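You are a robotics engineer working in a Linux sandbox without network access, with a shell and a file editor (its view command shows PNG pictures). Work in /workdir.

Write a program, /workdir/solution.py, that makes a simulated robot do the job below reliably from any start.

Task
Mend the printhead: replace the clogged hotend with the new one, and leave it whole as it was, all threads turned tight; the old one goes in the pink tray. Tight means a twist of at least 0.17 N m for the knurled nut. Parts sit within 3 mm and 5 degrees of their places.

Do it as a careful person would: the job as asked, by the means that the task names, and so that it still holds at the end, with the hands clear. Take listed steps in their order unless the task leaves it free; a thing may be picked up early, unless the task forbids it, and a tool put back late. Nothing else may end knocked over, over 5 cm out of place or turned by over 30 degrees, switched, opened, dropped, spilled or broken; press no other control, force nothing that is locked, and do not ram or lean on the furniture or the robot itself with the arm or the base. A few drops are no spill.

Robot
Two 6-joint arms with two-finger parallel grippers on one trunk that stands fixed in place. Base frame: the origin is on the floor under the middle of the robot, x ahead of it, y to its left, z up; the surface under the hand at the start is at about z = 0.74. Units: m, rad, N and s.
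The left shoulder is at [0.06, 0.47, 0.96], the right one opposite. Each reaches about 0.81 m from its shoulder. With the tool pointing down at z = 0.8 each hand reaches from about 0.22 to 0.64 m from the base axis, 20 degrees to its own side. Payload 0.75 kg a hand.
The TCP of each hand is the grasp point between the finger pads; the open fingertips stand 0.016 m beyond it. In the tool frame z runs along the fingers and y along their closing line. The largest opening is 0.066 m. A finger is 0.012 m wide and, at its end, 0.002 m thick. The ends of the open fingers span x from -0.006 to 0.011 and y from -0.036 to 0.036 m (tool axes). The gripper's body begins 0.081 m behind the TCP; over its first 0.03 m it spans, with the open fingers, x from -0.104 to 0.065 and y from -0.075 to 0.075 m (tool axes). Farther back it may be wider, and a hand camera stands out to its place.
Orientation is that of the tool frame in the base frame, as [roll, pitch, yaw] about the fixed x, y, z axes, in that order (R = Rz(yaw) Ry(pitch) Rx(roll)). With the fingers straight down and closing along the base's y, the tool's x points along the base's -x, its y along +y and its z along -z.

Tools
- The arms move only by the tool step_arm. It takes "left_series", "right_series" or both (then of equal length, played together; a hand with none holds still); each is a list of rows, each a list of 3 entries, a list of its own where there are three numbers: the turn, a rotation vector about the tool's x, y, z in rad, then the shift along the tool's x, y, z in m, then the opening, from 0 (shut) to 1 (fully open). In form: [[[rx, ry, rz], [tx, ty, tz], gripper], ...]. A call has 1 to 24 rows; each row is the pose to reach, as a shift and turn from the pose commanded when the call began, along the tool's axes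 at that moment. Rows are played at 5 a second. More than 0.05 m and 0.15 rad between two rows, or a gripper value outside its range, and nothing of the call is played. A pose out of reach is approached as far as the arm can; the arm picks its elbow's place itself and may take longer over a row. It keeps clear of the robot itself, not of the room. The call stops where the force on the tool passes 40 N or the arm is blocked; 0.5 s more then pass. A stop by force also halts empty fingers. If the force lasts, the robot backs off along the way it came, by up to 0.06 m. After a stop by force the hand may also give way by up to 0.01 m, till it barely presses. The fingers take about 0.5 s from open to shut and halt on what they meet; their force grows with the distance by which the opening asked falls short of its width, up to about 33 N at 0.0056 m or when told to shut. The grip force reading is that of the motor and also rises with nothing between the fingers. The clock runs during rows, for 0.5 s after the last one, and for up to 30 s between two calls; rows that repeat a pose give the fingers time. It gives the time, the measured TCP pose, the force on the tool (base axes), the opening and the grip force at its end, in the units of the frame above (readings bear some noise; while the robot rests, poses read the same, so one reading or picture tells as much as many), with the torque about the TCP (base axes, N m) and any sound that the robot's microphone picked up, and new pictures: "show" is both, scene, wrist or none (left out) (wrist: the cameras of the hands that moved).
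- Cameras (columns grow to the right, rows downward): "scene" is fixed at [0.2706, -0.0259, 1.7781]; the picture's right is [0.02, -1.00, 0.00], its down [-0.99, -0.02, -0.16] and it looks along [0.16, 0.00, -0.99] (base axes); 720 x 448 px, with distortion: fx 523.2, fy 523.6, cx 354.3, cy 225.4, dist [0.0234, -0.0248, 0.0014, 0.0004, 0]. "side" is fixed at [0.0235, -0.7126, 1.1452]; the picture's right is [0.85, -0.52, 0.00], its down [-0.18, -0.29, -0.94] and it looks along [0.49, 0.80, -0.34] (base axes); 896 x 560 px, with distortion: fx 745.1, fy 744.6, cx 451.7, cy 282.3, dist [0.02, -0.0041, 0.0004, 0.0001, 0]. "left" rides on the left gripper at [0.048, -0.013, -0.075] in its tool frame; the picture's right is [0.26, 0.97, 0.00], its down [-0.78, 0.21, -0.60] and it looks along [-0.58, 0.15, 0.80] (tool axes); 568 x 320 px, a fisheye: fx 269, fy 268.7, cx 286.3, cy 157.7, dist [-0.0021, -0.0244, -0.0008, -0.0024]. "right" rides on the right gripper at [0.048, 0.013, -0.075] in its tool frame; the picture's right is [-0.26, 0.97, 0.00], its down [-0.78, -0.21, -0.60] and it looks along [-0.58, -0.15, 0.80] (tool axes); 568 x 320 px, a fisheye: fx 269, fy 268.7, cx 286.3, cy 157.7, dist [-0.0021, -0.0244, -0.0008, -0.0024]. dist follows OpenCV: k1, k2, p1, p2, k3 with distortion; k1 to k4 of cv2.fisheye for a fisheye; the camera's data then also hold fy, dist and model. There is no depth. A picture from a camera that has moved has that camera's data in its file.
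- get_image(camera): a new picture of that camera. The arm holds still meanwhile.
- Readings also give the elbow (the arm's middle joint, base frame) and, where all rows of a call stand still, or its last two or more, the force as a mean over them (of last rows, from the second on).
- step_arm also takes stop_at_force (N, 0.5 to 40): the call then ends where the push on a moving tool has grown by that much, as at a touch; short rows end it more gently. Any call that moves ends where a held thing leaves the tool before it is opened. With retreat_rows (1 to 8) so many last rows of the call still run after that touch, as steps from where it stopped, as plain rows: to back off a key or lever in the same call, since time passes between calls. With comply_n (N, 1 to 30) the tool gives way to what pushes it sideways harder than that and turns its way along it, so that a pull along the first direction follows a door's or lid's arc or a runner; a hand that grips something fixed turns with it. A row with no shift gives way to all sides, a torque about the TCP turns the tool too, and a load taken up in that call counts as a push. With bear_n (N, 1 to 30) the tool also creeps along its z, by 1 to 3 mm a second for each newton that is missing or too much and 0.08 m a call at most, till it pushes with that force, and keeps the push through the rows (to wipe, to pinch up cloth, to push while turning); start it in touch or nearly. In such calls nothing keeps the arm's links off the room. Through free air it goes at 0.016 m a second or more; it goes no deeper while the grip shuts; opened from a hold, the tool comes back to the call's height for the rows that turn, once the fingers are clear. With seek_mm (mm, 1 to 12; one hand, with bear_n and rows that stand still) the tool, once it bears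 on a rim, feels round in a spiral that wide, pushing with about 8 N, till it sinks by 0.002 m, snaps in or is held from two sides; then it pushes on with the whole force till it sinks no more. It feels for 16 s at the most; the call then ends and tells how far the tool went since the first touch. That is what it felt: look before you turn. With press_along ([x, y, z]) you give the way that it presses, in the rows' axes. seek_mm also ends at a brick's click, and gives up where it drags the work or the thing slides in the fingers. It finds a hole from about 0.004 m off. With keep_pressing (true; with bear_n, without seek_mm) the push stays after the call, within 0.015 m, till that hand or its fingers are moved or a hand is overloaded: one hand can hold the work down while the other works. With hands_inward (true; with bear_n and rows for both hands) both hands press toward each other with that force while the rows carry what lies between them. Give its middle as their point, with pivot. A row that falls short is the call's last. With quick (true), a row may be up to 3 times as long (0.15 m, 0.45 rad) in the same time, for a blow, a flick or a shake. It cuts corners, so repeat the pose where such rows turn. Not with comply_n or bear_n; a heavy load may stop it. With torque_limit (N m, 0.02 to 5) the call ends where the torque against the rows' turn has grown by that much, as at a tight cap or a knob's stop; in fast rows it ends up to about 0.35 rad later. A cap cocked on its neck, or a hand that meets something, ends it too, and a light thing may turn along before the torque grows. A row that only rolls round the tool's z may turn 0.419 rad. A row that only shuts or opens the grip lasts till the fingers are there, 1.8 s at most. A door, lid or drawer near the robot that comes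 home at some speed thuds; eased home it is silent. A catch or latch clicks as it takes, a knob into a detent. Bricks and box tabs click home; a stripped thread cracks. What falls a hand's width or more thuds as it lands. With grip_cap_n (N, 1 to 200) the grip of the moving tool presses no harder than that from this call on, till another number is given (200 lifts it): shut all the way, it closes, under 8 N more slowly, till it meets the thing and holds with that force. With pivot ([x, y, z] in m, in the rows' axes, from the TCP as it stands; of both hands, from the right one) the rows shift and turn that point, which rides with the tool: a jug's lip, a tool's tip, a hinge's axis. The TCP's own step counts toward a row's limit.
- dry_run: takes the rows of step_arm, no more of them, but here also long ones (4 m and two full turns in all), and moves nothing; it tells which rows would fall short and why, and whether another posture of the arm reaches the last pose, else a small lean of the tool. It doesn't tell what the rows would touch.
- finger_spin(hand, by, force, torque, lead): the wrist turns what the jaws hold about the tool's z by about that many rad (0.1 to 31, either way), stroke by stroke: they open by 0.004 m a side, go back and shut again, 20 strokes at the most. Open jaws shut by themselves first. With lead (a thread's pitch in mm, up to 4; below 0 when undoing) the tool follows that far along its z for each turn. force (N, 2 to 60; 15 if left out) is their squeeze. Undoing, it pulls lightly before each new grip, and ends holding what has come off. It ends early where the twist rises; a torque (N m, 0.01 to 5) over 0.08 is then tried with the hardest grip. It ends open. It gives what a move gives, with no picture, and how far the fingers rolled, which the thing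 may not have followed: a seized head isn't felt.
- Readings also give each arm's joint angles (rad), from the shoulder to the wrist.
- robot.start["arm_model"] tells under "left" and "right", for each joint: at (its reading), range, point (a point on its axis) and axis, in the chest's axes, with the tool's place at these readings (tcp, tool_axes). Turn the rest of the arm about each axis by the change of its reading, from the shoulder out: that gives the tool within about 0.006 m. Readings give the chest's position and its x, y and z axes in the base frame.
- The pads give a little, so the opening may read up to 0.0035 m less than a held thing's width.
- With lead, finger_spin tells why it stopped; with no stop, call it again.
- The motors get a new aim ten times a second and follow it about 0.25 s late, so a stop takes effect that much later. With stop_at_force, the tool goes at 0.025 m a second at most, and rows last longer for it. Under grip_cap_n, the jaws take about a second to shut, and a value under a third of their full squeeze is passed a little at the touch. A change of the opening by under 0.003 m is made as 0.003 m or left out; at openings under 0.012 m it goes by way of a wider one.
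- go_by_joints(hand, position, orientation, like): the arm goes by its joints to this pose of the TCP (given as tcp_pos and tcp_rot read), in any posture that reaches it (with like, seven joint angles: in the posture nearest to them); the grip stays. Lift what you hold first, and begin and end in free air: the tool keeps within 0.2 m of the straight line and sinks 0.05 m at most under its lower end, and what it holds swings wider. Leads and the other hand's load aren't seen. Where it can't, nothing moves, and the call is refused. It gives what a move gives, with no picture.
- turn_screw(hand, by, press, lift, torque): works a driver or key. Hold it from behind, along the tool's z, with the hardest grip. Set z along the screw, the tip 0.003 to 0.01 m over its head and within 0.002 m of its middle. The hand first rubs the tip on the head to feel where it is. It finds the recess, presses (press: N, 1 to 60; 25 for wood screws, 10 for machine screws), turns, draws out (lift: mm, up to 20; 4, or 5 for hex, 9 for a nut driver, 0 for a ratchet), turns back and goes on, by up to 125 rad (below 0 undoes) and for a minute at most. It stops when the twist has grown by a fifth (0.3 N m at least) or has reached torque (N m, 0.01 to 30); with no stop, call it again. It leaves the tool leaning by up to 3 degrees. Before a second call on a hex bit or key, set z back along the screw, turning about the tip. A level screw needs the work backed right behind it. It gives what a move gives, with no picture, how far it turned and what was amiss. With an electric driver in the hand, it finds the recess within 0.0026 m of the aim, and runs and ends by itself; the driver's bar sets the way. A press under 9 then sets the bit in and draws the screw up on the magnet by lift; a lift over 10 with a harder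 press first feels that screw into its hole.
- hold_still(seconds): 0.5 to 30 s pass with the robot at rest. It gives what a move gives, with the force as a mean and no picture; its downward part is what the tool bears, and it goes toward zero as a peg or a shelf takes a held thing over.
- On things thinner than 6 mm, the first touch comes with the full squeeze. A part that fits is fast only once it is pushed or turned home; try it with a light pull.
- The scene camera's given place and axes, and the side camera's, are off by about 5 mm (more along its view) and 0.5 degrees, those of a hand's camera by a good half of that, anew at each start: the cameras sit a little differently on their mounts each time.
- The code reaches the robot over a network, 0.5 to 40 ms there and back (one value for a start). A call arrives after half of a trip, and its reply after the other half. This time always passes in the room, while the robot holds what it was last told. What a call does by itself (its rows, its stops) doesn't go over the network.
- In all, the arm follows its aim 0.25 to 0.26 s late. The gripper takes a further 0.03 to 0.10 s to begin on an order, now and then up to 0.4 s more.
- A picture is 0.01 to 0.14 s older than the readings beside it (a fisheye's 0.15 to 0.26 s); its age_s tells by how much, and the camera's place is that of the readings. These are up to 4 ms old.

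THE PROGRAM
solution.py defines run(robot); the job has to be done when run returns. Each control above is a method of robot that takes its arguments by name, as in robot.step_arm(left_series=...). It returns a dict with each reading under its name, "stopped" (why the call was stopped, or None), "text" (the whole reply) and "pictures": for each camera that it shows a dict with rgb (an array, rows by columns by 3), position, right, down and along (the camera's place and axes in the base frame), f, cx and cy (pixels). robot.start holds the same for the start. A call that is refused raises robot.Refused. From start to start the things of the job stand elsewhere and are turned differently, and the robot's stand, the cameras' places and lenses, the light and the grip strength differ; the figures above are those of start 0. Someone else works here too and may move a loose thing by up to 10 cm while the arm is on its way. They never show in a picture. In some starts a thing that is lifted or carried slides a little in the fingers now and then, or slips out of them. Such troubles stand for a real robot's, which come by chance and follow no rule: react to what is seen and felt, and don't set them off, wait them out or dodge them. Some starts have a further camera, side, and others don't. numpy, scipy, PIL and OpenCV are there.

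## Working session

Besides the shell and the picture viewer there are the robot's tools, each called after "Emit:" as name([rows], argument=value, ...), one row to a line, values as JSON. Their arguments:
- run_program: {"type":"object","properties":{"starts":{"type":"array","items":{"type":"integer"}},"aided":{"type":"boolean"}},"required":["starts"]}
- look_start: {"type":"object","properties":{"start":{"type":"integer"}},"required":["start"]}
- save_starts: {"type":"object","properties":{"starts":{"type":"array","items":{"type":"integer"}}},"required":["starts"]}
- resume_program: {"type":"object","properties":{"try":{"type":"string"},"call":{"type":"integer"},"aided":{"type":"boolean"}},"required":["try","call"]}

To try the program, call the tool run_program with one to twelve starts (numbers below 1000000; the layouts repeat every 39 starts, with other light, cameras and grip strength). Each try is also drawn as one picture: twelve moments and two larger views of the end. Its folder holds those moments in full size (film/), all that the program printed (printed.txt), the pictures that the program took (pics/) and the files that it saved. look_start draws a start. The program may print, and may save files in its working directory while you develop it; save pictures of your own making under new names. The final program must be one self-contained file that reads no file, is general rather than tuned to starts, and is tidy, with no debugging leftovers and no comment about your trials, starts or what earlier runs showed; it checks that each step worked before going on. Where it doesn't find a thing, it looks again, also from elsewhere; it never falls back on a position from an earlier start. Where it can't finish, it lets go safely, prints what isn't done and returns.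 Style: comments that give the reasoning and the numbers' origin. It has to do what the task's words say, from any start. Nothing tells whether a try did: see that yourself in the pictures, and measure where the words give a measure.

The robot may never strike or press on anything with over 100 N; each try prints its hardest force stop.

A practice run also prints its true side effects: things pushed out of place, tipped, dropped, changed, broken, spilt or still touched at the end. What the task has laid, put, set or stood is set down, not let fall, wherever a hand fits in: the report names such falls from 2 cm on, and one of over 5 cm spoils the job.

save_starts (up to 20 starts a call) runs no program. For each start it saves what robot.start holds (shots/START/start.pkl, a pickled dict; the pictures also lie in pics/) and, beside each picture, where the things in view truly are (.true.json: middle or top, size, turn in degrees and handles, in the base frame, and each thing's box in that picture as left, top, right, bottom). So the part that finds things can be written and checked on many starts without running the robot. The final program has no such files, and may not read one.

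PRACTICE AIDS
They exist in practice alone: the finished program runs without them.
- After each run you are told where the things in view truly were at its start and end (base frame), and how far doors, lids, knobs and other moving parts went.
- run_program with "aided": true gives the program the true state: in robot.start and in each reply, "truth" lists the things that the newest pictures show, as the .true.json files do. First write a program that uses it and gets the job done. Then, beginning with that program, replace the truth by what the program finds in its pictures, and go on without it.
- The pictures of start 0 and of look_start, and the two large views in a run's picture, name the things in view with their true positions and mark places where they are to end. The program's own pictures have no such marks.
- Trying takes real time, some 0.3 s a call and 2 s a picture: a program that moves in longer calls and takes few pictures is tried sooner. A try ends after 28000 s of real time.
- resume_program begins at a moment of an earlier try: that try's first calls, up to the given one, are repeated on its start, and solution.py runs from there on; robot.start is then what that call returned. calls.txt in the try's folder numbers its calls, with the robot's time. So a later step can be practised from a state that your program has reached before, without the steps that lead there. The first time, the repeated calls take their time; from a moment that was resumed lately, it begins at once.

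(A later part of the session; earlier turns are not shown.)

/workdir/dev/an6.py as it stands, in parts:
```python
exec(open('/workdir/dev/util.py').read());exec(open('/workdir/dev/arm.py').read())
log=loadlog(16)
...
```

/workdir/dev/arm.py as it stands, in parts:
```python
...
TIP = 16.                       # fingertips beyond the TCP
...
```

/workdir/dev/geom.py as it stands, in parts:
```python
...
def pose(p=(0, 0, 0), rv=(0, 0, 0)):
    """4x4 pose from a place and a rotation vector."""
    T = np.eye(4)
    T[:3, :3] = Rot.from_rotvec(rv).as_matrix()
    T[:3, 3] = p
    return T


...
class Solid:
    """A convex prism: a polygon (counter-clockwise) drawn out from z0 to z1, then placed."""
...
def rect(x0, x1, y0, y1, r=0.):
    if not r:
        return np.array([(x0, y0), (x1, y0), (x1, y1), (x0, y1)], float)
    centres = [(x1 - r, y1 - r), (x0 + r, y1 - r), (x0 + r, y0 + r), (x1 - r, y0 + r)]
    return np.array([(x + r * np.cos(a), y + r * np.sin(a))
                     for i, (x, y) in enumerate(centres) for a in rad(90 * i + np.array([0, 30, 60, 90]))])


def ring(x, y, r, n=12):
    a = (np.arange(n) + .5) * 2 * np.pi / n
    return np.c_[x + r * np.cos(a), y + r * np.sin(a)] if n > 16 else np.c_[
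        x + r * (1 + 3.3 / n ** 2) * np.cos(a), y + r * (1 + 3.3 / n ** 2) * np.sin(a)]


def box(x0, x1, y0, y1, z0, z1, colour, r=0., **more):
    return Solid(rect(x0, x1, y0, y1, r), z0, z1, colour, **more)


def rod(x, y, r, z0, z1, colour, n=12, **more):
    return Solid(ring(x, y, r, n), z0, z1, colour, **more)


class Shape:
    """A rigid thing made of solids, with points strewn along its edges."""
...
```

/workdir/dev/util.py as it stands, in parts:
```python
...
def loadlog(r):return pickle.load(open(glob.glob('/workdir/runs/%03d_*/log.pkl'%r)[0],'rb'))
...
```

Emit:
run_program(starts=[8], aided=true)

```text
start 8: the program ran to its end; ended at 49 s after 65 calls; force stops 0; side effects: none; picture: runs/017_start8/film.png
truly, at the start (base frame, m): printhead middle [0.423, 0.156, 0.781], turned -89.0 degrees; new hotend middle [0.329, 0.262, 0.757], turned -101.0 degrees; fan duct middle [0.375, 0.155, 0.801], turned -89.0 degrees; head cover middle [0.418, 0.156, 0.802], turned -89.0 degrees; clogged hotend middle [0.4, 0.156, 0.785], turned -89.0 degrees; pink tray top [0.343, -0.116, 0.753], turned -89.0 degrees; scrap tray middle [0.343, -0.116, 0.759], turned -89.0 degrees; print head kit board middle [0.418, 0.156, 0.748], turned -89.0 degrees; print head leaflet middle [0.731, 0.223, 0.873], turned -86.0 degrees
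truly, at the end (base frame, m): printhead middle [0.423, 0.156, 0.781], turned -89.0 degrees; new hotend middle [0.329, 0.262, 0.757], turned -101.0 degrees; fan duct middle [0.375, 0.155, 0.801], turned -89.0 degrees; head cover middle [0.418, 0.156, 0.802], turned -89.0 degrees; clogged hotend middle [0.4, 0.156, 0.785], turned -89.0 degrees; pink tray top [0.343, -0.116, 0.753], turned -89.0 degrees; print head kit board middle [0.418, 0.156, 0.748], turned -89.0 degrees; scrap tray middle [0.343, -0.116, 0.759], turned -89.0 degrees; print head leaflet middle [0.731, 0.223, 0.873], turned -86.0 degrees
0.31 1.71 0.6  0.11 0.76 0.3 ] lag [-0.11 -1.39 -0.98  0.04 -0.62 -0.23] raw [ 0.73  0.54  1.45 -0.    1.2   2.32]
-0.10 moved [0.26 1.76 0.51 0.1  0.78 0.26] lag [-0.15 -1.54 -0.99 -0.06 -0.74 -0.29] raw [ 0.73  0.54  1.45 -0.    1.2   2.32]
-0.03 moved [0.27 1.68 0.41 0.01 0.67 0.29] lag [-0.19 -1.49 -0.91 -0.   -0.65 -0.36] raw [ 0.73  0.54  1.45 -0.    1.2   2.32]
-0.03 moved [0.27 1.67 0.42 0.01 0.7  0.29] lag [-0.22 -1.51 -0.96 -0.03 -0.71 -0.39] raw [ 0.73  0.54  1.45 -0.    1.2   2.32]
-0.03 moved [0.04 1.58 0.28 0.1  0.58 0.26] lag [-0.02 -1.45 -0.85 -0.15 -0.62 -0.38] raw [ 0.72  0.54  1.45 -0.    1.2   2.32]
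-0.03 moved [ 0.01  1.44  0.07  0.14  0.22 -0.19] lag [-0.02 -1.34 -0.67 -0.22 -0.3   0.04] raw [ 0.72  0.54  1.45 -0.01  1.19  2.31]
-0.03 moved [ 0.    1.42  0.06  0.14  0.23 -0.2 ] lag [-0.04 -1.35 -0.69 -0.25 -0.33  0.02] raw [ 0.72  0.54  1.45 -0.01  1.19  2.31]
-0.03 moved [ 0.05  1.38  0.02  0.01  0.17 -0.1 ] lag [-0.12 -1.34 -0.67 -0.15 -0.31 -0.11] raw [ 0.72  0.54  1.45 -0.01  1.19  2.31]
-0.03 moved [-0.03  1.27 -0.1   0.01  0.17 -0.18] lag [-0.07 -1.26 -0.59 -0.18 -0.34 -0.06] raw [ 0.72  0.53  1.46 -0.01  1.19  2.31]
-0.03 moved [-0.03  1.26 -0.09  0.01  0.19 -0.18] lag [-0.1  -1.28 -0.63 -0.21 -0.38 -0.09] raw [ 0.72  0.53  1.46 -0.01  1.19  2.31]
-0.03 moved [-0.16  1.24 -0.14  0.    0.17 -0.31] lag [-0.01 -1.29 -0.61 -0.23 -0.39  0.  ] raw [ 0.72  0.53  1.46 -0.01  1.19  2.31]
-0.03 moved [-0.15  1.23 -0.13  0.    0.18 -0.42] lag [-0.04 -1.31 -0.65 -0.26 -0.44  0.08] raw [ 0.72  0.53  1.46 -0.01  1.19  2.31]
-0.03 moved [-0.15  1.22 -0.12  0.    0.2  -0.42] lag [-0.07 -1.33 -0.69 -0.29 -0.48  0.05] raw [ 0.72  0.53  1.46 -0.01  1.19  2.31]
-0.03 moved [-0.34  1.23 -0.08 -0.    0.23 -0.49] lag [ 0.09 -1.37 -0.76 -0.32 -0.54  0.1 ] raw [ 0.72  0.53  1.46 -0.01  1.19  2.31]
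-0.03 moved [-0.34  1.14 -0.2  -0.31  0.15 -0.49] lag [ 0.06 -1.31 -0.67 -0.04 -0.49  0.06] raw [ 0.72  0.53  1.46 -0.01  1.19  2.31]
-0.03 moved [-0.34  1.12 -0.21 -0.31  0.15 -0.48] lag [ 0.02 -1.32 -0.68 -0.07 -0.53  0.03] raw [ 0.72  0.53  1.46 -0.01  1.19  2.31]
0.00 moved [-0.37  1.06 -0.29 -0.22  0.06 -0.55] lag [ 0.06 -1.26 -0.61 -0.16 -0.43  0.1 ] raw [ 0.72  0.53  1.46 -0.01  1.19  2.31]
0.00 moved [-0.38  1.04 -0.3  -0.22  0.06 -0.56] lag [ 0.07 -1.24 -0.6  -0.16 -0.44  0.11] raw [ 0.72  0.53  1.46 -0.01  1.19  2.31]
0.00 moved [-0.37  1.02 -0.32 -0.22  0.07 -0.55] lag [ 0.06 -1.22 -0.58 -0.16 -0.44  0.1 ] raw [ 0.72  0.53  1.46 -0.01  1.19  2.31]
```

```bash
cd /workdir; cut -c1-100 runs/017_start8/printed.txt
```

```text
go 1 [0, 0, 130] 90 miss [2.14 2.16 1.7 ] [ 0.32  0.8  -0.08] F [-8.1  7.8  0.7] open 66.0 
go 2 [0, 0, 130] 90 miss [-1.84 -2.27 -2.  ] [-0.26 -0.69 -0.19] F [-0.7  1.3  2.4] open 66.0 
0.10 moved [0.1  0.12 0.17 0.04 0.25 0.08] lag [ 0.09  0.18 -0.56  0.09 -0.12 -0.04] raw [ 0.72  0.5
0.10 moved [0.21 0.08 0.11 0.04 0.24 0.2 ] lag [ 0.07  0.32 -0.41  0.18 -0.01 -0.05] raw [ 0.73  0.5
0.10 moved [ 0.22  0.05 -0.04  0.17  0.08  0.21] lag [ 0.17  0.45 -0.16  0.15  0.25  0.03] raw [ 0.7
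0.10 moved [0.33 0.17 0.06 0.17 0.22 0.27] lag [ 0.15  0.43 -0.16  0.26  0.2   0.07] raw [ 0.73  0.5
0.10 moved [0.4  0.26 0.02 0.29 0.22 0.29] lag [ 0.19  0.44 -0.02  0.23  0.3   0.15] raw [0.73 0.52 
0.10 moved [0.47 0.53 0.15 0.45 0.57 0.31] lag [ 0.22  0.27 -0.05  0.17  0.05  0.24] raw [0.73 0.52 
0.10 moved [0.56 0.5  0.09 0.41 0.49 0.3 ] lag [0.23 0.4  0.12 0.31 0.23 0.35] raw [0.73 0.52 1.45 0
0.10 moved [0.78 0.72 0.31 0.52 1.02 0.37] lag [ 0.11  0.28 -0.01  0.3  -0.2   0.38] raw [0.74 0.52 
0.10 moved [0.88 0.82 0.4  0.57 1.05 0.46] lag [ 0.1   0.28  0.    0.35 -0.13  0.39] raw [0.74 0.53 
0.10 moved [0.87 0.85 0.39 1.02 1.02 0.73] lag [0.22 0.35 0.12 0.   0.   0.22] raw [0.74 0.53 1.45 0
0.10 moved [0.96 1.02 0.49 0.98 0.99 0.83] lag [0.23 0.28 0.11 0.14 0.13 0.21] raw [0.74 0.53 1.45 0
0.10 moved [1.13 1.02 0.53 0.99 1.03 1.  ] lag [0.16 0.38 0.18 0.24 0.19 0.15] raw [0.74 0.53 1.45 0
0.10 moved [1.26 1.04 0.55 0.99 1.03 1.13] lag [0.13 0.46 0.25 0.33 0.3  0.11] raw [0.74 0.53 1.45 0
0.10 moved [1.29 1.47 1.   1.2  1.58 1.04] lag [ 0.2   0.13 -0.1   0.23 -0.16  0.3 ] raw [0.74 0.54 
0.03 moved [1.39 1.47 0.98 1.2  1.56 1.09] lag [ 0.12  0.16 -0.05  0.25 -0.11  0.29] raw [0.75 0.54 
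0.03 moved [1.39 1.49 1.03 1.2  1.58 1.09] lag [ 0.15  0.16 -0.06  0.28 -0.1   0.32] raw [0.75 0.54 
0.03 moved [1.49 1.52 1.09 1.2  1.62 1.18] lag [ 0.09  0.17 -0.1   0.31 -0.11  0.25] raw [0.75 0.54 
0.03 moved [1.5  1.53 1.11 1.2  1.63 1.19] lag [ 0.11  0.19 -0.09  0.34 -0.09  0.28] raw [0.75 0.54 
0.03 moved [1.5  1.53 1.11 1.2  1.63 1.19] lag [ 0.14  0.22 -0.06  0.37 -0.06  0.31] raw [0.75 0.54 
0.03 moved [1.57 1.52 1.08 1.21 1.62 1.26] lag [ 0.1   0.26 -0.    0.4  -0.01  0.26] raw [0.75 0.54 
0.03 moved [1.57 1.54 1.13 1.21 1.64 1.27] lag [ 0.12  0.27 -0.02  0.43 -0.    0.29] raw [0.75 0.54 
0.03 moved [1.59 1.54 1.06 1.7  1.53 1.38] lag [ 0.13  0.3   0.08 -0.04  0.13  0.2 ] raw [0.75 0.54 
0.03 moved [1.6  1.55 1.08 1.7  1.54 1.39] lag [ 0.16  0.32  0.09 -0.01  0.15  0.22] raw [0.75 0.54 
0.03 moved [1.59 1.57 1.11 1.7  1.55 1.38] lag [0.19 0.33 0.1  0.02 0.17 0.26] raw [0.75 0.54 1.44 0
0.03 moved [1.59 1.74 1.29 1.62 1.63 1.53] lag [ 0.22  0.19 -0.05  0.14  0.12  0.14] raw [0.75 0.54 
0.03 moved [1.6  1.75 1.32 1.62 1.66 1.54] lag [ 0.25  0.21 -0.05  0.17  0.13  0.16] raw [0.75 0.54 
0.03 moved [1.72 1.76 1.29 1.62 1.62 1.66] lag [0.16 0.23 0.   0.19 0.19 0.08] raw [0.75 0.54 1.43 0
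0.03 moved [1.7  1.76 1.29 1.67 1.58 1.62] lag [0.2  0.26 0.03 0.18 0.26 0.14] raw [0.75 0.54 1.43 0
-0.10 moved [1.71 1.77 1.31 1.67 1.59 1.63] lag [ 0.1   0.15 -0.09  0.08  0.15  0.04] raw [0.75 0.54
-0.10 moved [1.71 1.77 1.31 1.67 1.59 1.63] lag [-0.    0.05 -0.19 -0.02  0.05 -0.06] raw [0.75 0.54
-0.10 moved [1.59 1.76 1.31 1.66 1.6  1.51] lag [ 0.02 -0.04 -0.29 -0.12 -0.06 -0.04] raw [0.75 0.54
-0.10 moved [1.51 1.82 1.44 1.61 1.87 1.46] lag [-0.   -0.2  -0.51 -0.17 -0.42 -0.09] raw [0.75 0.54
-0.10 moved [1.49 1.84 1.42 1.52 1.75 1.47] lag [-0.09 -0.32 -0.6  -0.18 -0.4  -0.2 ] raw [0.75 0.54
-0.10 moved [1.31 1.79 1.39 1.48 1.73 1.48] lag [-0.01 -0.37 -0.67 -0.24 -0.49 -0.31] raw [0.74 0.54
-0.10 moved [1.29 1.88 1.47 1.28 1.72 1.02] lag [-0.08 -0.56 -0.85 -0.14 -0.58  0.05] raw [0.74 0.54
-0.10 moved [1.18 1.87 1.47 1.27 1.74 0.91] lag [-0.07 -0.65 -0.95 -0.23 -0.69  0.06] raw [0.74 0.54
-0.10 moved [1.   1.83 1.43 1.27 1.73 0.73] lag [ 0.   -0.71 -1.01 -0.32 -0.79  0.13] raw [0.74 0.54
-0.10 moved [0.94 1.76 1.31 1.13 1.66 0.66] lag [-0.03 -0.74 -0.99 -0.29 -0.81  0.11] raw [0.74 0.54
-0.10 moved [0.81 1.77 0.91 1.05 1.07 0.67] lag [-0.01 -0.85 -0.69 -0.31 -0.33 -0.  ] raw [0.74 0.54
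-0.10 moved [0.7  1.77 0.91 1.05 1.07 0.56] lag [ 0.   -0.95 -0.78 -0.4  -0.43  0.  ] raw [0.73 0.54
-0.10 moved [0.69 1.8  0.9  0.42 1.1  0.56] lag [-0.08 -1.08 -0.88  0.12 -0.56 -0.09] raw [0.73 0.54
-0.10 moved [0.7  1.77 0.8  0.39 0.99 0.7 ] lag [-0.2  -1.15 -0.88  0.05 -0.55 -0.33] raw [0.73 0.54
-0.10 moved [0.46 1.76 0.82 0.42 0.97 0.44] lag [-0.05 -1.24 -0.99 -0.08 -0.63 -0.17] raw [0.73 0.54
-0.10 moved [0.31 1.72 0.69 0.28 0.84 0.23] lag [ 0.   -1.31 -0.97 -0.04 -0.59 -0.06] raw [ 0.73  0.
-0.10 moved [0.31 1.71 0.6  0.11 0.76 0.3 ] lag [-0.11 -1.39 -0.98  0.04 -0.62 -0.23] raw [ 0.73  0.
-0.10 moved [0.26 1.76 0.51 0.1  0.78 0.26] lag [-0.15 -1.54 -0.99 -0.06 -0.74 -0.29] raw [ 0.73  0.
-0.03 moved [0.27 1.68 0.41 0.01 0.67 0.29] lag [-0.19 -1.49 -0.91 -0.   -0.65 -0.36] raw [ 0.73  0.
-0.03 moved [0.27 1.67 0.42 0.01 0.7  0.29] lag [-0.22 -1.51 -0.96 -0.03 -0.71 -0.39] raw [ 0.73  0.
-0.03 moved [0.04 1.58 0.28 0.1  0.58 0.26] lag [-0.02 -1.45 -0.85 -0.15 -0.62 -0.38] raw [ 0.72  0.
-0.03 moved [ 0.01  1.44  0.07  0.14  0.22 -0.19] lag [-0.02 -1.34 -0.67 -0.22 -0.3   0.04] raw [ 0.
-0.03 moved [ 0.    1.42  0.06  0.14  0.23 -0.2 ] lag [-0.04 -1.35 -0.69 -0.25 -0.33  0.02] raw [ 0.
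-0.03 moved [ 0.05  1.38  0.02  0.01  0.17 -0.1 ] lag [-0.12 -1.34 -0.67 -0.15 -0.31 -0.11] raw [ 0.
-0.03 moved [-0.03  1.27 -0.1   0.01  0.17 -0.18] lag [-0.07 -1.26 -0.59 -0.18 -0.34 -0.06] raw [ 0.
-0.03 moved [-0.03  1.26 -0.09  0.01  0.19 -0.18] lag [-0.1  -1.28 -0.63 -0.21 -0.38 -0.09] raw [ 0.
-0.03 moved [-0.16  1.24 -0.14  0.    0.17 -0.31] lag [-0.01 -1.29 -0.61 -0.23 -0.39  0.  ] raw [ 0.
-0.03 moved [-0.15  1.23 -0.13  0.    0.18 -0.42] lag [-0.04 -1.31 -0.65 -0.26 -0.44  0.08] raw [ 0.
-0.03 moved [-0.15  1.22 -0.12  0.    0.2  -0.42] lag [-0.07 -1.33 -0.69 -0.29 -0.48  0.05] raw [ 0.
-0.03 moved [-0.34  1.23 -0.08 -0.    0.23 -0.49] lag [ 0.09 -1.37 -0.76 -0.32 -0.54  0.1 ] raw [ 0.
-0.03 moved [-0.34  1.14 -0.2  -0.31  0.15 -0.49] lag [ 0.06 -1.31 -0.67 -0.04 -0.49  0.06] raw [ 0.
-0.03 moved [-0.34  1.12 -0.21 -0.31  0.15 -0.48] lag [ 0.02 -1.32 -0.68 -0.07 -0.53  0.03] raw [ 0.
0.00 moved [-0.37  1.06 -0.29 -0.22  0.06 -0.55] lag [ 0.06 -1.26 -0.61 -0.16 -0.43  0.1 ] raw [ 0.7
0.00 moved [-0.38  1.04 -0.3  -0.22  0.06 -0.56] lag [ 0.07 -1.24 -0.6  -0.16 -0.44  0.11] raw [ 0.7
0.00 moved [-0.37  1.02 -0.32 -0.22  0.07 -0.55] lag [ 0.06 -1.22 -0.58 -0.16 -0.44  0.1 ] raw [ 0.7
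```

```bash
cd /workdir; cp dev/arm.py dev/arm0.py; sed -i 's#dev/arm.py#dev/arm0.py#' dev/mk
cat > dev/models.py <<'E'


# ---------------------------------------------------------------- the things of the job
# Sizes (mm) and colours are those of the parts, measured in the hand camera's pictures. A thing's
# origin is the middle of its underside. The head's x runs along its bar toward the tray, its y
# from the duct to the motor.

GREY_BLUE, WOOD, GREEN, PINK = (138, 150, 155), (195, 170, 120), (50, 105, 70), (205, 135, 170)
WHITE, SILVER, STEEL, ZINC = (195, 197, 188), (170, 170, 170), (150, 150, 155), (125, 125, 130)
SLATE, DARK, SHADE, BLACK = (92, 92, 98), (70, 70, 75), (45, 45, 47), (35, 35, 38)
YELLOW, BRASS, RED, BLUE = (175, 140, 35), (150, 110, 40), (150, 35, 35), (35, 95, 190)
SOOT, CHAR, GOO = (52, 42, 33), (18, 15, 13), (150, 75, 42)
SIDES = (-1, 1)
BOARD_TOP = 749.                # the table (740) and the board on it (9)
PITCH = 1.                      # of the studs' thread
THREAD = 6.                     # length over which a nut is engaged
RIBS = [(-170, 30, 4, 9, 8), (-210, 30, 4, 9, 8), (-190, -80, 5, 26, 6), (-300, 100, 5, 22, 8),
        (152, 90, 4, 16, 8), (188, 90, 4, 16, 8)]      # on the board: x, y, half sizes, height


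def octagon(x0, x1, y0, y1, c):
    return np.array([(x0 + c, y0), (x1 - c, y0), (x1, y0 + c), (x1, y1 - c),
                     (x1 - c, y1), (x0 + c, y1), (x0, y1 - c), (x0, y0 + c)], float)


def bevelled(x0, x1, y0, y1, z0, z1, c, colour, below=False):
    wide, small = octagon(x0, x1, y0, y1, c), octagon(x0 + c, x1 - c, y0 + c, y1 - c, c / 10)
    solids = [Solid(wide, z0 + c * below, z1 - c, colour), Solid(wide, z1 - c, z1, colour, top=small)]
    return solids + [Solid(small, z0, z0 + c, colour, top=wide)] * below


def rim(x, a, b, wall, z0, z1, side=SHADE, top=SLATE):
    walls = [(x - a, x + a, -b, wall - b), (x - a, x + a, b - wall, b),
             (x - a, x - a + wall, wall - b, b - wall), (x + a - wall, x + a, wall - b, b - wall)]
    return [box(*w, z0, z1 - .1, side) for w in walls] + [box(*w, z1 - .1, z1, top) for w in walls]


def pin(x, y, r, z0, z1, point):
    return [rod(x, y, r, z0, z1 - 2, STEEL), Solid(ring(x, y, r), z1 - 2, z1, STEEL, top=ring(x, y, point))]


def board_shape():
    solids = [box(-370, 370, -150, 150, -9, 0, GREY_BLUE), box(-900, 900, -200, 900, -40, -9, WOOD, edges=False)]
    return Shape(solids + [box(x - a, x + a, y - b, y + b, 0, h, DARK) for x, y, a, b, h in RIBS], 3)


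def tray_shape():
    return Shape([box(-56, 56, -54, 54, 0, 4, PINK)] + rim(0, 60, 58, 4, 0, 20, PINK, PINK), 3)


def head_shape():
    solids = bevelled(-75, 75, -75, 85, 0, 8.2, 1.8, GREEN) + bevelled(-63.9, 63.9, -57.7, 28.1, 8.2, 28, 3, DARK)
    solids += [box(-21.2, 21.2, 33.8, 76.1, 8.2, 29, BLACK)] + bevelled(-21.2, 21.2, 33.8, 76.1, 29, 33, 2.8, ZINC)
    solids += rim(0, 14.5, 16.5, 2, 28, 33.3)
    for i in SIDES:
        solids += [rod(15.45 * i, 54.95 + 15.45 * j, 2, 33, 33.2, BLACK, 8) for j in SIDES]
        solids += [rod(54.3 * i, -50.1, 3.05, 28, 28.5, STEEL)] + rim(56 * i, 5.9, 18.4, 2.2, 28, 35.7)
        solids += [rod(34 * i, 0, 4.9, 28, 44, BRASS)] + pin(34 * i, 0, 3.1, 44, 64, 2)
        solids += [rod(27 * i, -43, 4, 28, 44, DARK)] + pin(27 * i, -43, 2.2, 44, 56.3, 1.6)
    return Shape(solids, 2)


def hotend_shape(fins, gaps, sock, nozzle, goo=()):
    lengthwise = pose((0, 0, 8), (np.pi / 2, 0, 0))
    solids = [box(-10.9, 10.9, y - .9, y + .9, 0, 16, fins) for y in np.linspace(-12.1, 12.1, 8)]
    solids += [box(-10.3, 10.3, -12, 12, .3, 15.7, gaps, edges=False), rod(0, 0, 1.85, 13, 24.6, STEEL, place=lengthwise),
               rod(0, 0, 3.3, 41.3, 45.3, nozzle, place=lengthwise),
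               Solid(ring(0, 0, 2.7), 45.3, 49, nozzle, top=ring(0, 0, .5), place=lengthwise)]
    return Shape(solids + bevelled(-9.3, 9.3, -41.3, -24.6, 1.6, 14.4, 2.6, sock, True) + list(goo), 1.)


def bar_shape():
    return Shape([box(-44, 44, -9, 9, 0, 9, RED)] + [rod(34 * i, 0, 4, 9, 9.05, BLACK) for i in SIDES], 1.)


def nut_shape():
    return Shape([rod(0, 0, 12.2, 0, 15, BRASS, 24), rod(0, 0, 3, 15, 15.05, BLACK)], .8)


def duct_shape():
    solids = [box(-35.3, 35.3, -17.2, 17.2, 0, 4.8, YELLOW), box(-14.8, 14.8, -14.8, 14.8, 4.8, 16, SHADE),
              rod(0, 0, 5.3, 16, 16.1, STEEL, 16)]
    for i in SIDES:
        solids += [rod(27 * i, 0, 3.6, 4.8, 4.85, DARK)] + [rod(11.46 * i, 11.46 * j, 2.1, 16, 16.2, STEEL, 8) for j in SIDES]
    return Shape(solids, 1.)


def cover_shape():
    solids = bevelled(-61.3, 61.3, -21.3, 21.3, 29, 47, 1.2, WHITE)
    solids += [box(7.53 * i - 1.06, 7.53 * i + 1.06, -12.9, 12.9, 47, 47.05, BLACK) for i in range(-4, 5)]
    for i in SIDES:
        solids += [box(*sorted((55 * i, 61.3 * i)), -21.3, 21.3, 8, 29, WHITE),
                   box(*sorted((53.5 * i, 58.5 * i)), -15, 15, 0, 8, WHITE)]
    return Shape(solids)


@lru_cache(None)
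def finger_shape(opening):
    """Both fingers in the tool frame: two wedges with a round knuckle, and the linkage as a blind."""
    solids = []
    for s in SIDES:
        def wedge(back, front, z0, z1, **more):
            a, b = (rect(x0, x1, *sorted((s * (y0 + opening / 2), s * (y1 + opening / 2)))) for x0, x1, y0, y1 in (back, front))
            return Solid(a, z0, z1, SHADE, top=b, **more)
        solids += [wedge((-20.3, 19.3, 5.45, 24.6), (-1.6, 8.3, .47, 1.95), -38, TIP),
                   wedge((-31.4, 0, 8.4, 22), (-20.3, 0, 5.45, 22), -70, -38),
                   Solid(ring(19.2, 50.7, 8.64, 18), *sorted((s * 6.5, s * 26)), SHADE,
                         place=pose((0, s * opening / 2, 0), (-np.pi / 2, 0, 0))),
                   wedge((-32, 36, 10, 27), (-18, 16, 6, 24), -85, -36, edges=False),
                   wedge((10, 38, 9, 27), (10, 26.8, 6.5, 26), -85, -50.7, edges=False)]
    return Shape(solids)


# The gripper's rail, its camera, and the paddle on the side away from the camera.
GRIPPER_BODY = Shape([box(-35, 35, -75, 75, -95, -60, SHADE), box(35, 65, -35, 35, -115, -68, SHADE),
                      box(-110, -35, -40, 40, -135, -90, SHADE)], 10)
E
python3 - <<'E'
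exec(open('/workdir/dev/util.py').read())
d=pickle.load(open('/workdir/shots/8/start.pkl','rb'))
print(d['arm_model']['left']);print(d['arm_model']['right']['range'])
log=loadlog(16)
im=log[384][3]['pictures']['left']['rgb'];print('tray',im[50,60],im[90,100],im[100,60],'board',im[130,200],'sock',im[50,290],'goo',im[40,315],'fins',im[110,275:300:4])
im=log[370][3]['pictures']['left']['rgb'];print(im[100:160:2,290].T)
for s in (1,5,16):
    print([t for t in json.load(open('/workdir/shots/%d/pics/000_scene.true.json'%s))['things'] if 'leaf' in t['name']])
E
cut -c1-200 runs/013_start8/printed.txt | head -30
```

```text
{'at': [0.67946, 0.01518, 0.00017, 1.72072, -0.00105, 1.4207, 0.67544], 'range': [[-3.05433, 3.05433], [-1.81514, 1.22173], [0.0, 0.0], [0.03491, 3.10669], [-3.05433, 3.05433], [-1.8326, 2.19911], [-3.05433, 3.05433]], 'point': [[0.06, 0.47, -0.0481], [0.06, 0.47, 0.0], [0.06, 0.47, 0.0], [0.1099, 0.4297, 0.2991], [0.2633, 0.3057, 0.2662], [0.34, 0.2438, 0.2498], [0.3389, 0.2448, 0.145]], 'axis': [[0.0, 0.0, -1.0], [0.6284, 0.7779, 0.0], [0.0, 0.0, 0.0], [0.6284, 0.7779, 0.0], [-0.7673, 0.6199, 0.1643], [0.6285, 0.7778, 0.001], [0.011, -0.0101, 0.9999]], 'slides': [False, False, False, False, False, False, False], 'tcp': [0.3379, 0.2458, 0.05], 'tool_axes': [[-0.9999, 0.0034, 0.0102], [0.0035, 0.9999, 0.0101], [-0.0102, 0.0101, -0.9999]]}
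[[-3.05433, 3.05433], [-1.81514, 1.22173], [0.0, 0.0], [0.03491, 3.10669], [-3.05433, 3.05433], [-1.8326, 2.19911], [-3.05433, 3.05433]]
tray [211 157 172] [175 122 137] [159  96 113] board [40 38 34] sock [48 44 40] goo [134  68  40] fins [[35 27 21]
 [41 33 26]
 [38 30 26]
 [32 27 21]
 [16 10  8]
 [10  7  5]
 [ 3  1  0]]
[[30 38 26 23 12 20 45 41 29  7 28 39 28  8 11 36 43 27 10 37 52 37 13 32 49 35 13 20 41 41]
 [26 32 23 16  7 13 36 32 23  5 20 32 21  4  8 29 36 24  7 30 42 28  8 27 40 28  8 16 37 34]
 [21 26 16 14  6  9 27 23 18  2 15 23 14  1  4 23 29 18  2 24 34 23  5 23 33 24  5 11 29 29]]
[]
[{'name': 'print head leaflet', 'centre': [0.753, 0.106, 0.873], 'size': [0.42, 0.193, 0.265], 'yaw': -93.0, 'tilt': 0, 'foot_top_z': [0.74, 1.005], 'box': [244, -5, 469, 128]}]
[]
resume keys ['stopped', 'text', 't', 'chest position', 'chest axes', 'taken', 'truth', 'pictures', 'arm_model']
go 107 [-33, 0, 100] 160 miss [-0.4  0.3 -0.1] [-0.1  0.3  0.3] F [ 8.8 -6.9 -4. ] open 65.9 
go 108 [-33, 0, 100] 160 miss [ 0.3  0.  -0.3] [ 0.  -0.  -0.2] F [-9.5  7.2 -0.2] open 65.9 
look nut 0.60 372 pe [ 0.3 -1.   0.4] Re [-2.   0.4  3.3] at [-35.    2.4  99.3]
go 110 [-34, 0, 73] 160 miss [-0.1 -0.3  0.1] [-0.  -0.1  0. ] F [ 1.7 -2.3  3.4] open 35.9 
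go 111 [-34, 0, 73] 160 miss [-0.2 -0.6 -0.5] [-0.  -0.1  0. ] F [-4.6  3.8  1.7] open 35.9 
look nut 0.52 266 pe [-0.4 -1.5  0.2] Re [-1.7  0.1  3.2] at [-33.8  -1.4  72.3]
go 113 [-34, 0, 73] 160 miss [ 1.2 -0.2  0.7] [0.3 0.1 0.2] F [-8.3  6.8  0.4] open 35.9 
[  38.8   31.1   92.    -2.1   57.8 -162.6]
grip 23.3 33.4
look held 0.47 244 pe [ 0.1 -0.8 -0. ] Re [-1.9  0.5  3.2] at [-34.2   0.8  73.9]
roll 116 -2 at [-34.1   0.9  73.9] q6 -161.8 lag -1.0 F [-7.6  6.3  1.9] [0.03, -0.12, -0.13] open 23.3 122.2 
roll 117 -2 at [-34.    1.3  73.8] q6 -159.9 lag -1.2 F [-2.6  2.4  2.9] [0.05, 0.34, -0.13] open 23.1 123.1 
roll 118 -2 at [-34.1   1.5  73.7] q6 -158.8 lag -2.0 F [-4.5  4.4  1.4] [-0.01, -0.01, -0.3] open 23.1 124.0 
roll 119 -2 at [-34.1   1.5  73.7] q6 -156.5 lag -1.7 F [-6.2  5.7  1.7] [-0.11, -0.14, -0.31] open 23.1 124.9 
roll 120 -310 at [-33.7   1.1  74.1] q6 154.7 lag -0.3 F [-7.8  6.3  3.1] [-0.31, -0.27, -0.02] open 23.1 128.6 
look spun 0.59 284 pe [-1.  -0.8  0.4] Re [-2.  -0.1  3.2] at [-33.8  -0.   74.5]
   true knurled nut [-33.   -0.4  62. ] [0.025, 0.025, 0.015] -136.0 0
   true knurled nut [35.  -0.6 61. ] [0.025, 0.025, 0.015] -89.0 0
go 122 [-33.8  -0.   79.5] -242.1924700089068 miss [-0.7 -1.7 -4.7] [-0.2 -0.2  0. ] F [ -0.3   0.8 -14. ] open 23.1 
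look pulled 0.52 265 pe [ 1.  -1.7  0.3] Re [-2.   0.1  2.6] at [-33.6   0.3  74.7]
   true knurled nut [-34.   -2.4  62. ] [0.025, 0.025, 0.015] -136.0 0
   true knurled nut [34.  -0.6 61. ] [0.025, 0.025, 0.015] -88.0 0
go 124 [-33.8  -0.   74.5] -242.85542485026707 miss [-0.   0.2  0. ] [ 0.   0.1 -0.1] F [ 9.8 -6.9 -4.6] open 23.1 
grip 36.1 0.0
roll 126 310 at [-34.3  -0.8  74.7] q6 -154.6 lag 0.2 F [ 7.9 -6.6 -4.3] [0.05, 0.0, -0.02] open 36.1 135.4 
go 127 [-34, 0, 73] 160 miss [ 0.6 -0.5 -0.1] [ 0.   0.1 -0.1] F [-6.8  5.7  2.5] open 36.1 
go 128 [-34, 0, 73] 160 miss [ 0.8 -0.5 -0.1] [-0.1  0.1  0.4] F [-5.8  4.6 -0.2] open 36.1 
look nut 0.51 261 pe [ 1.2 -2.1  0.2] Re [-1.8  0.2  2.5] at [-32.8  -0.3  72.8]
go 130 [-34, 0, 73] 160 miss [ 0.7 -0.6 -0.6] [-0.  -0.1  0.2] F [ 9.8 -8.6 -3.9] open 36.1 
```

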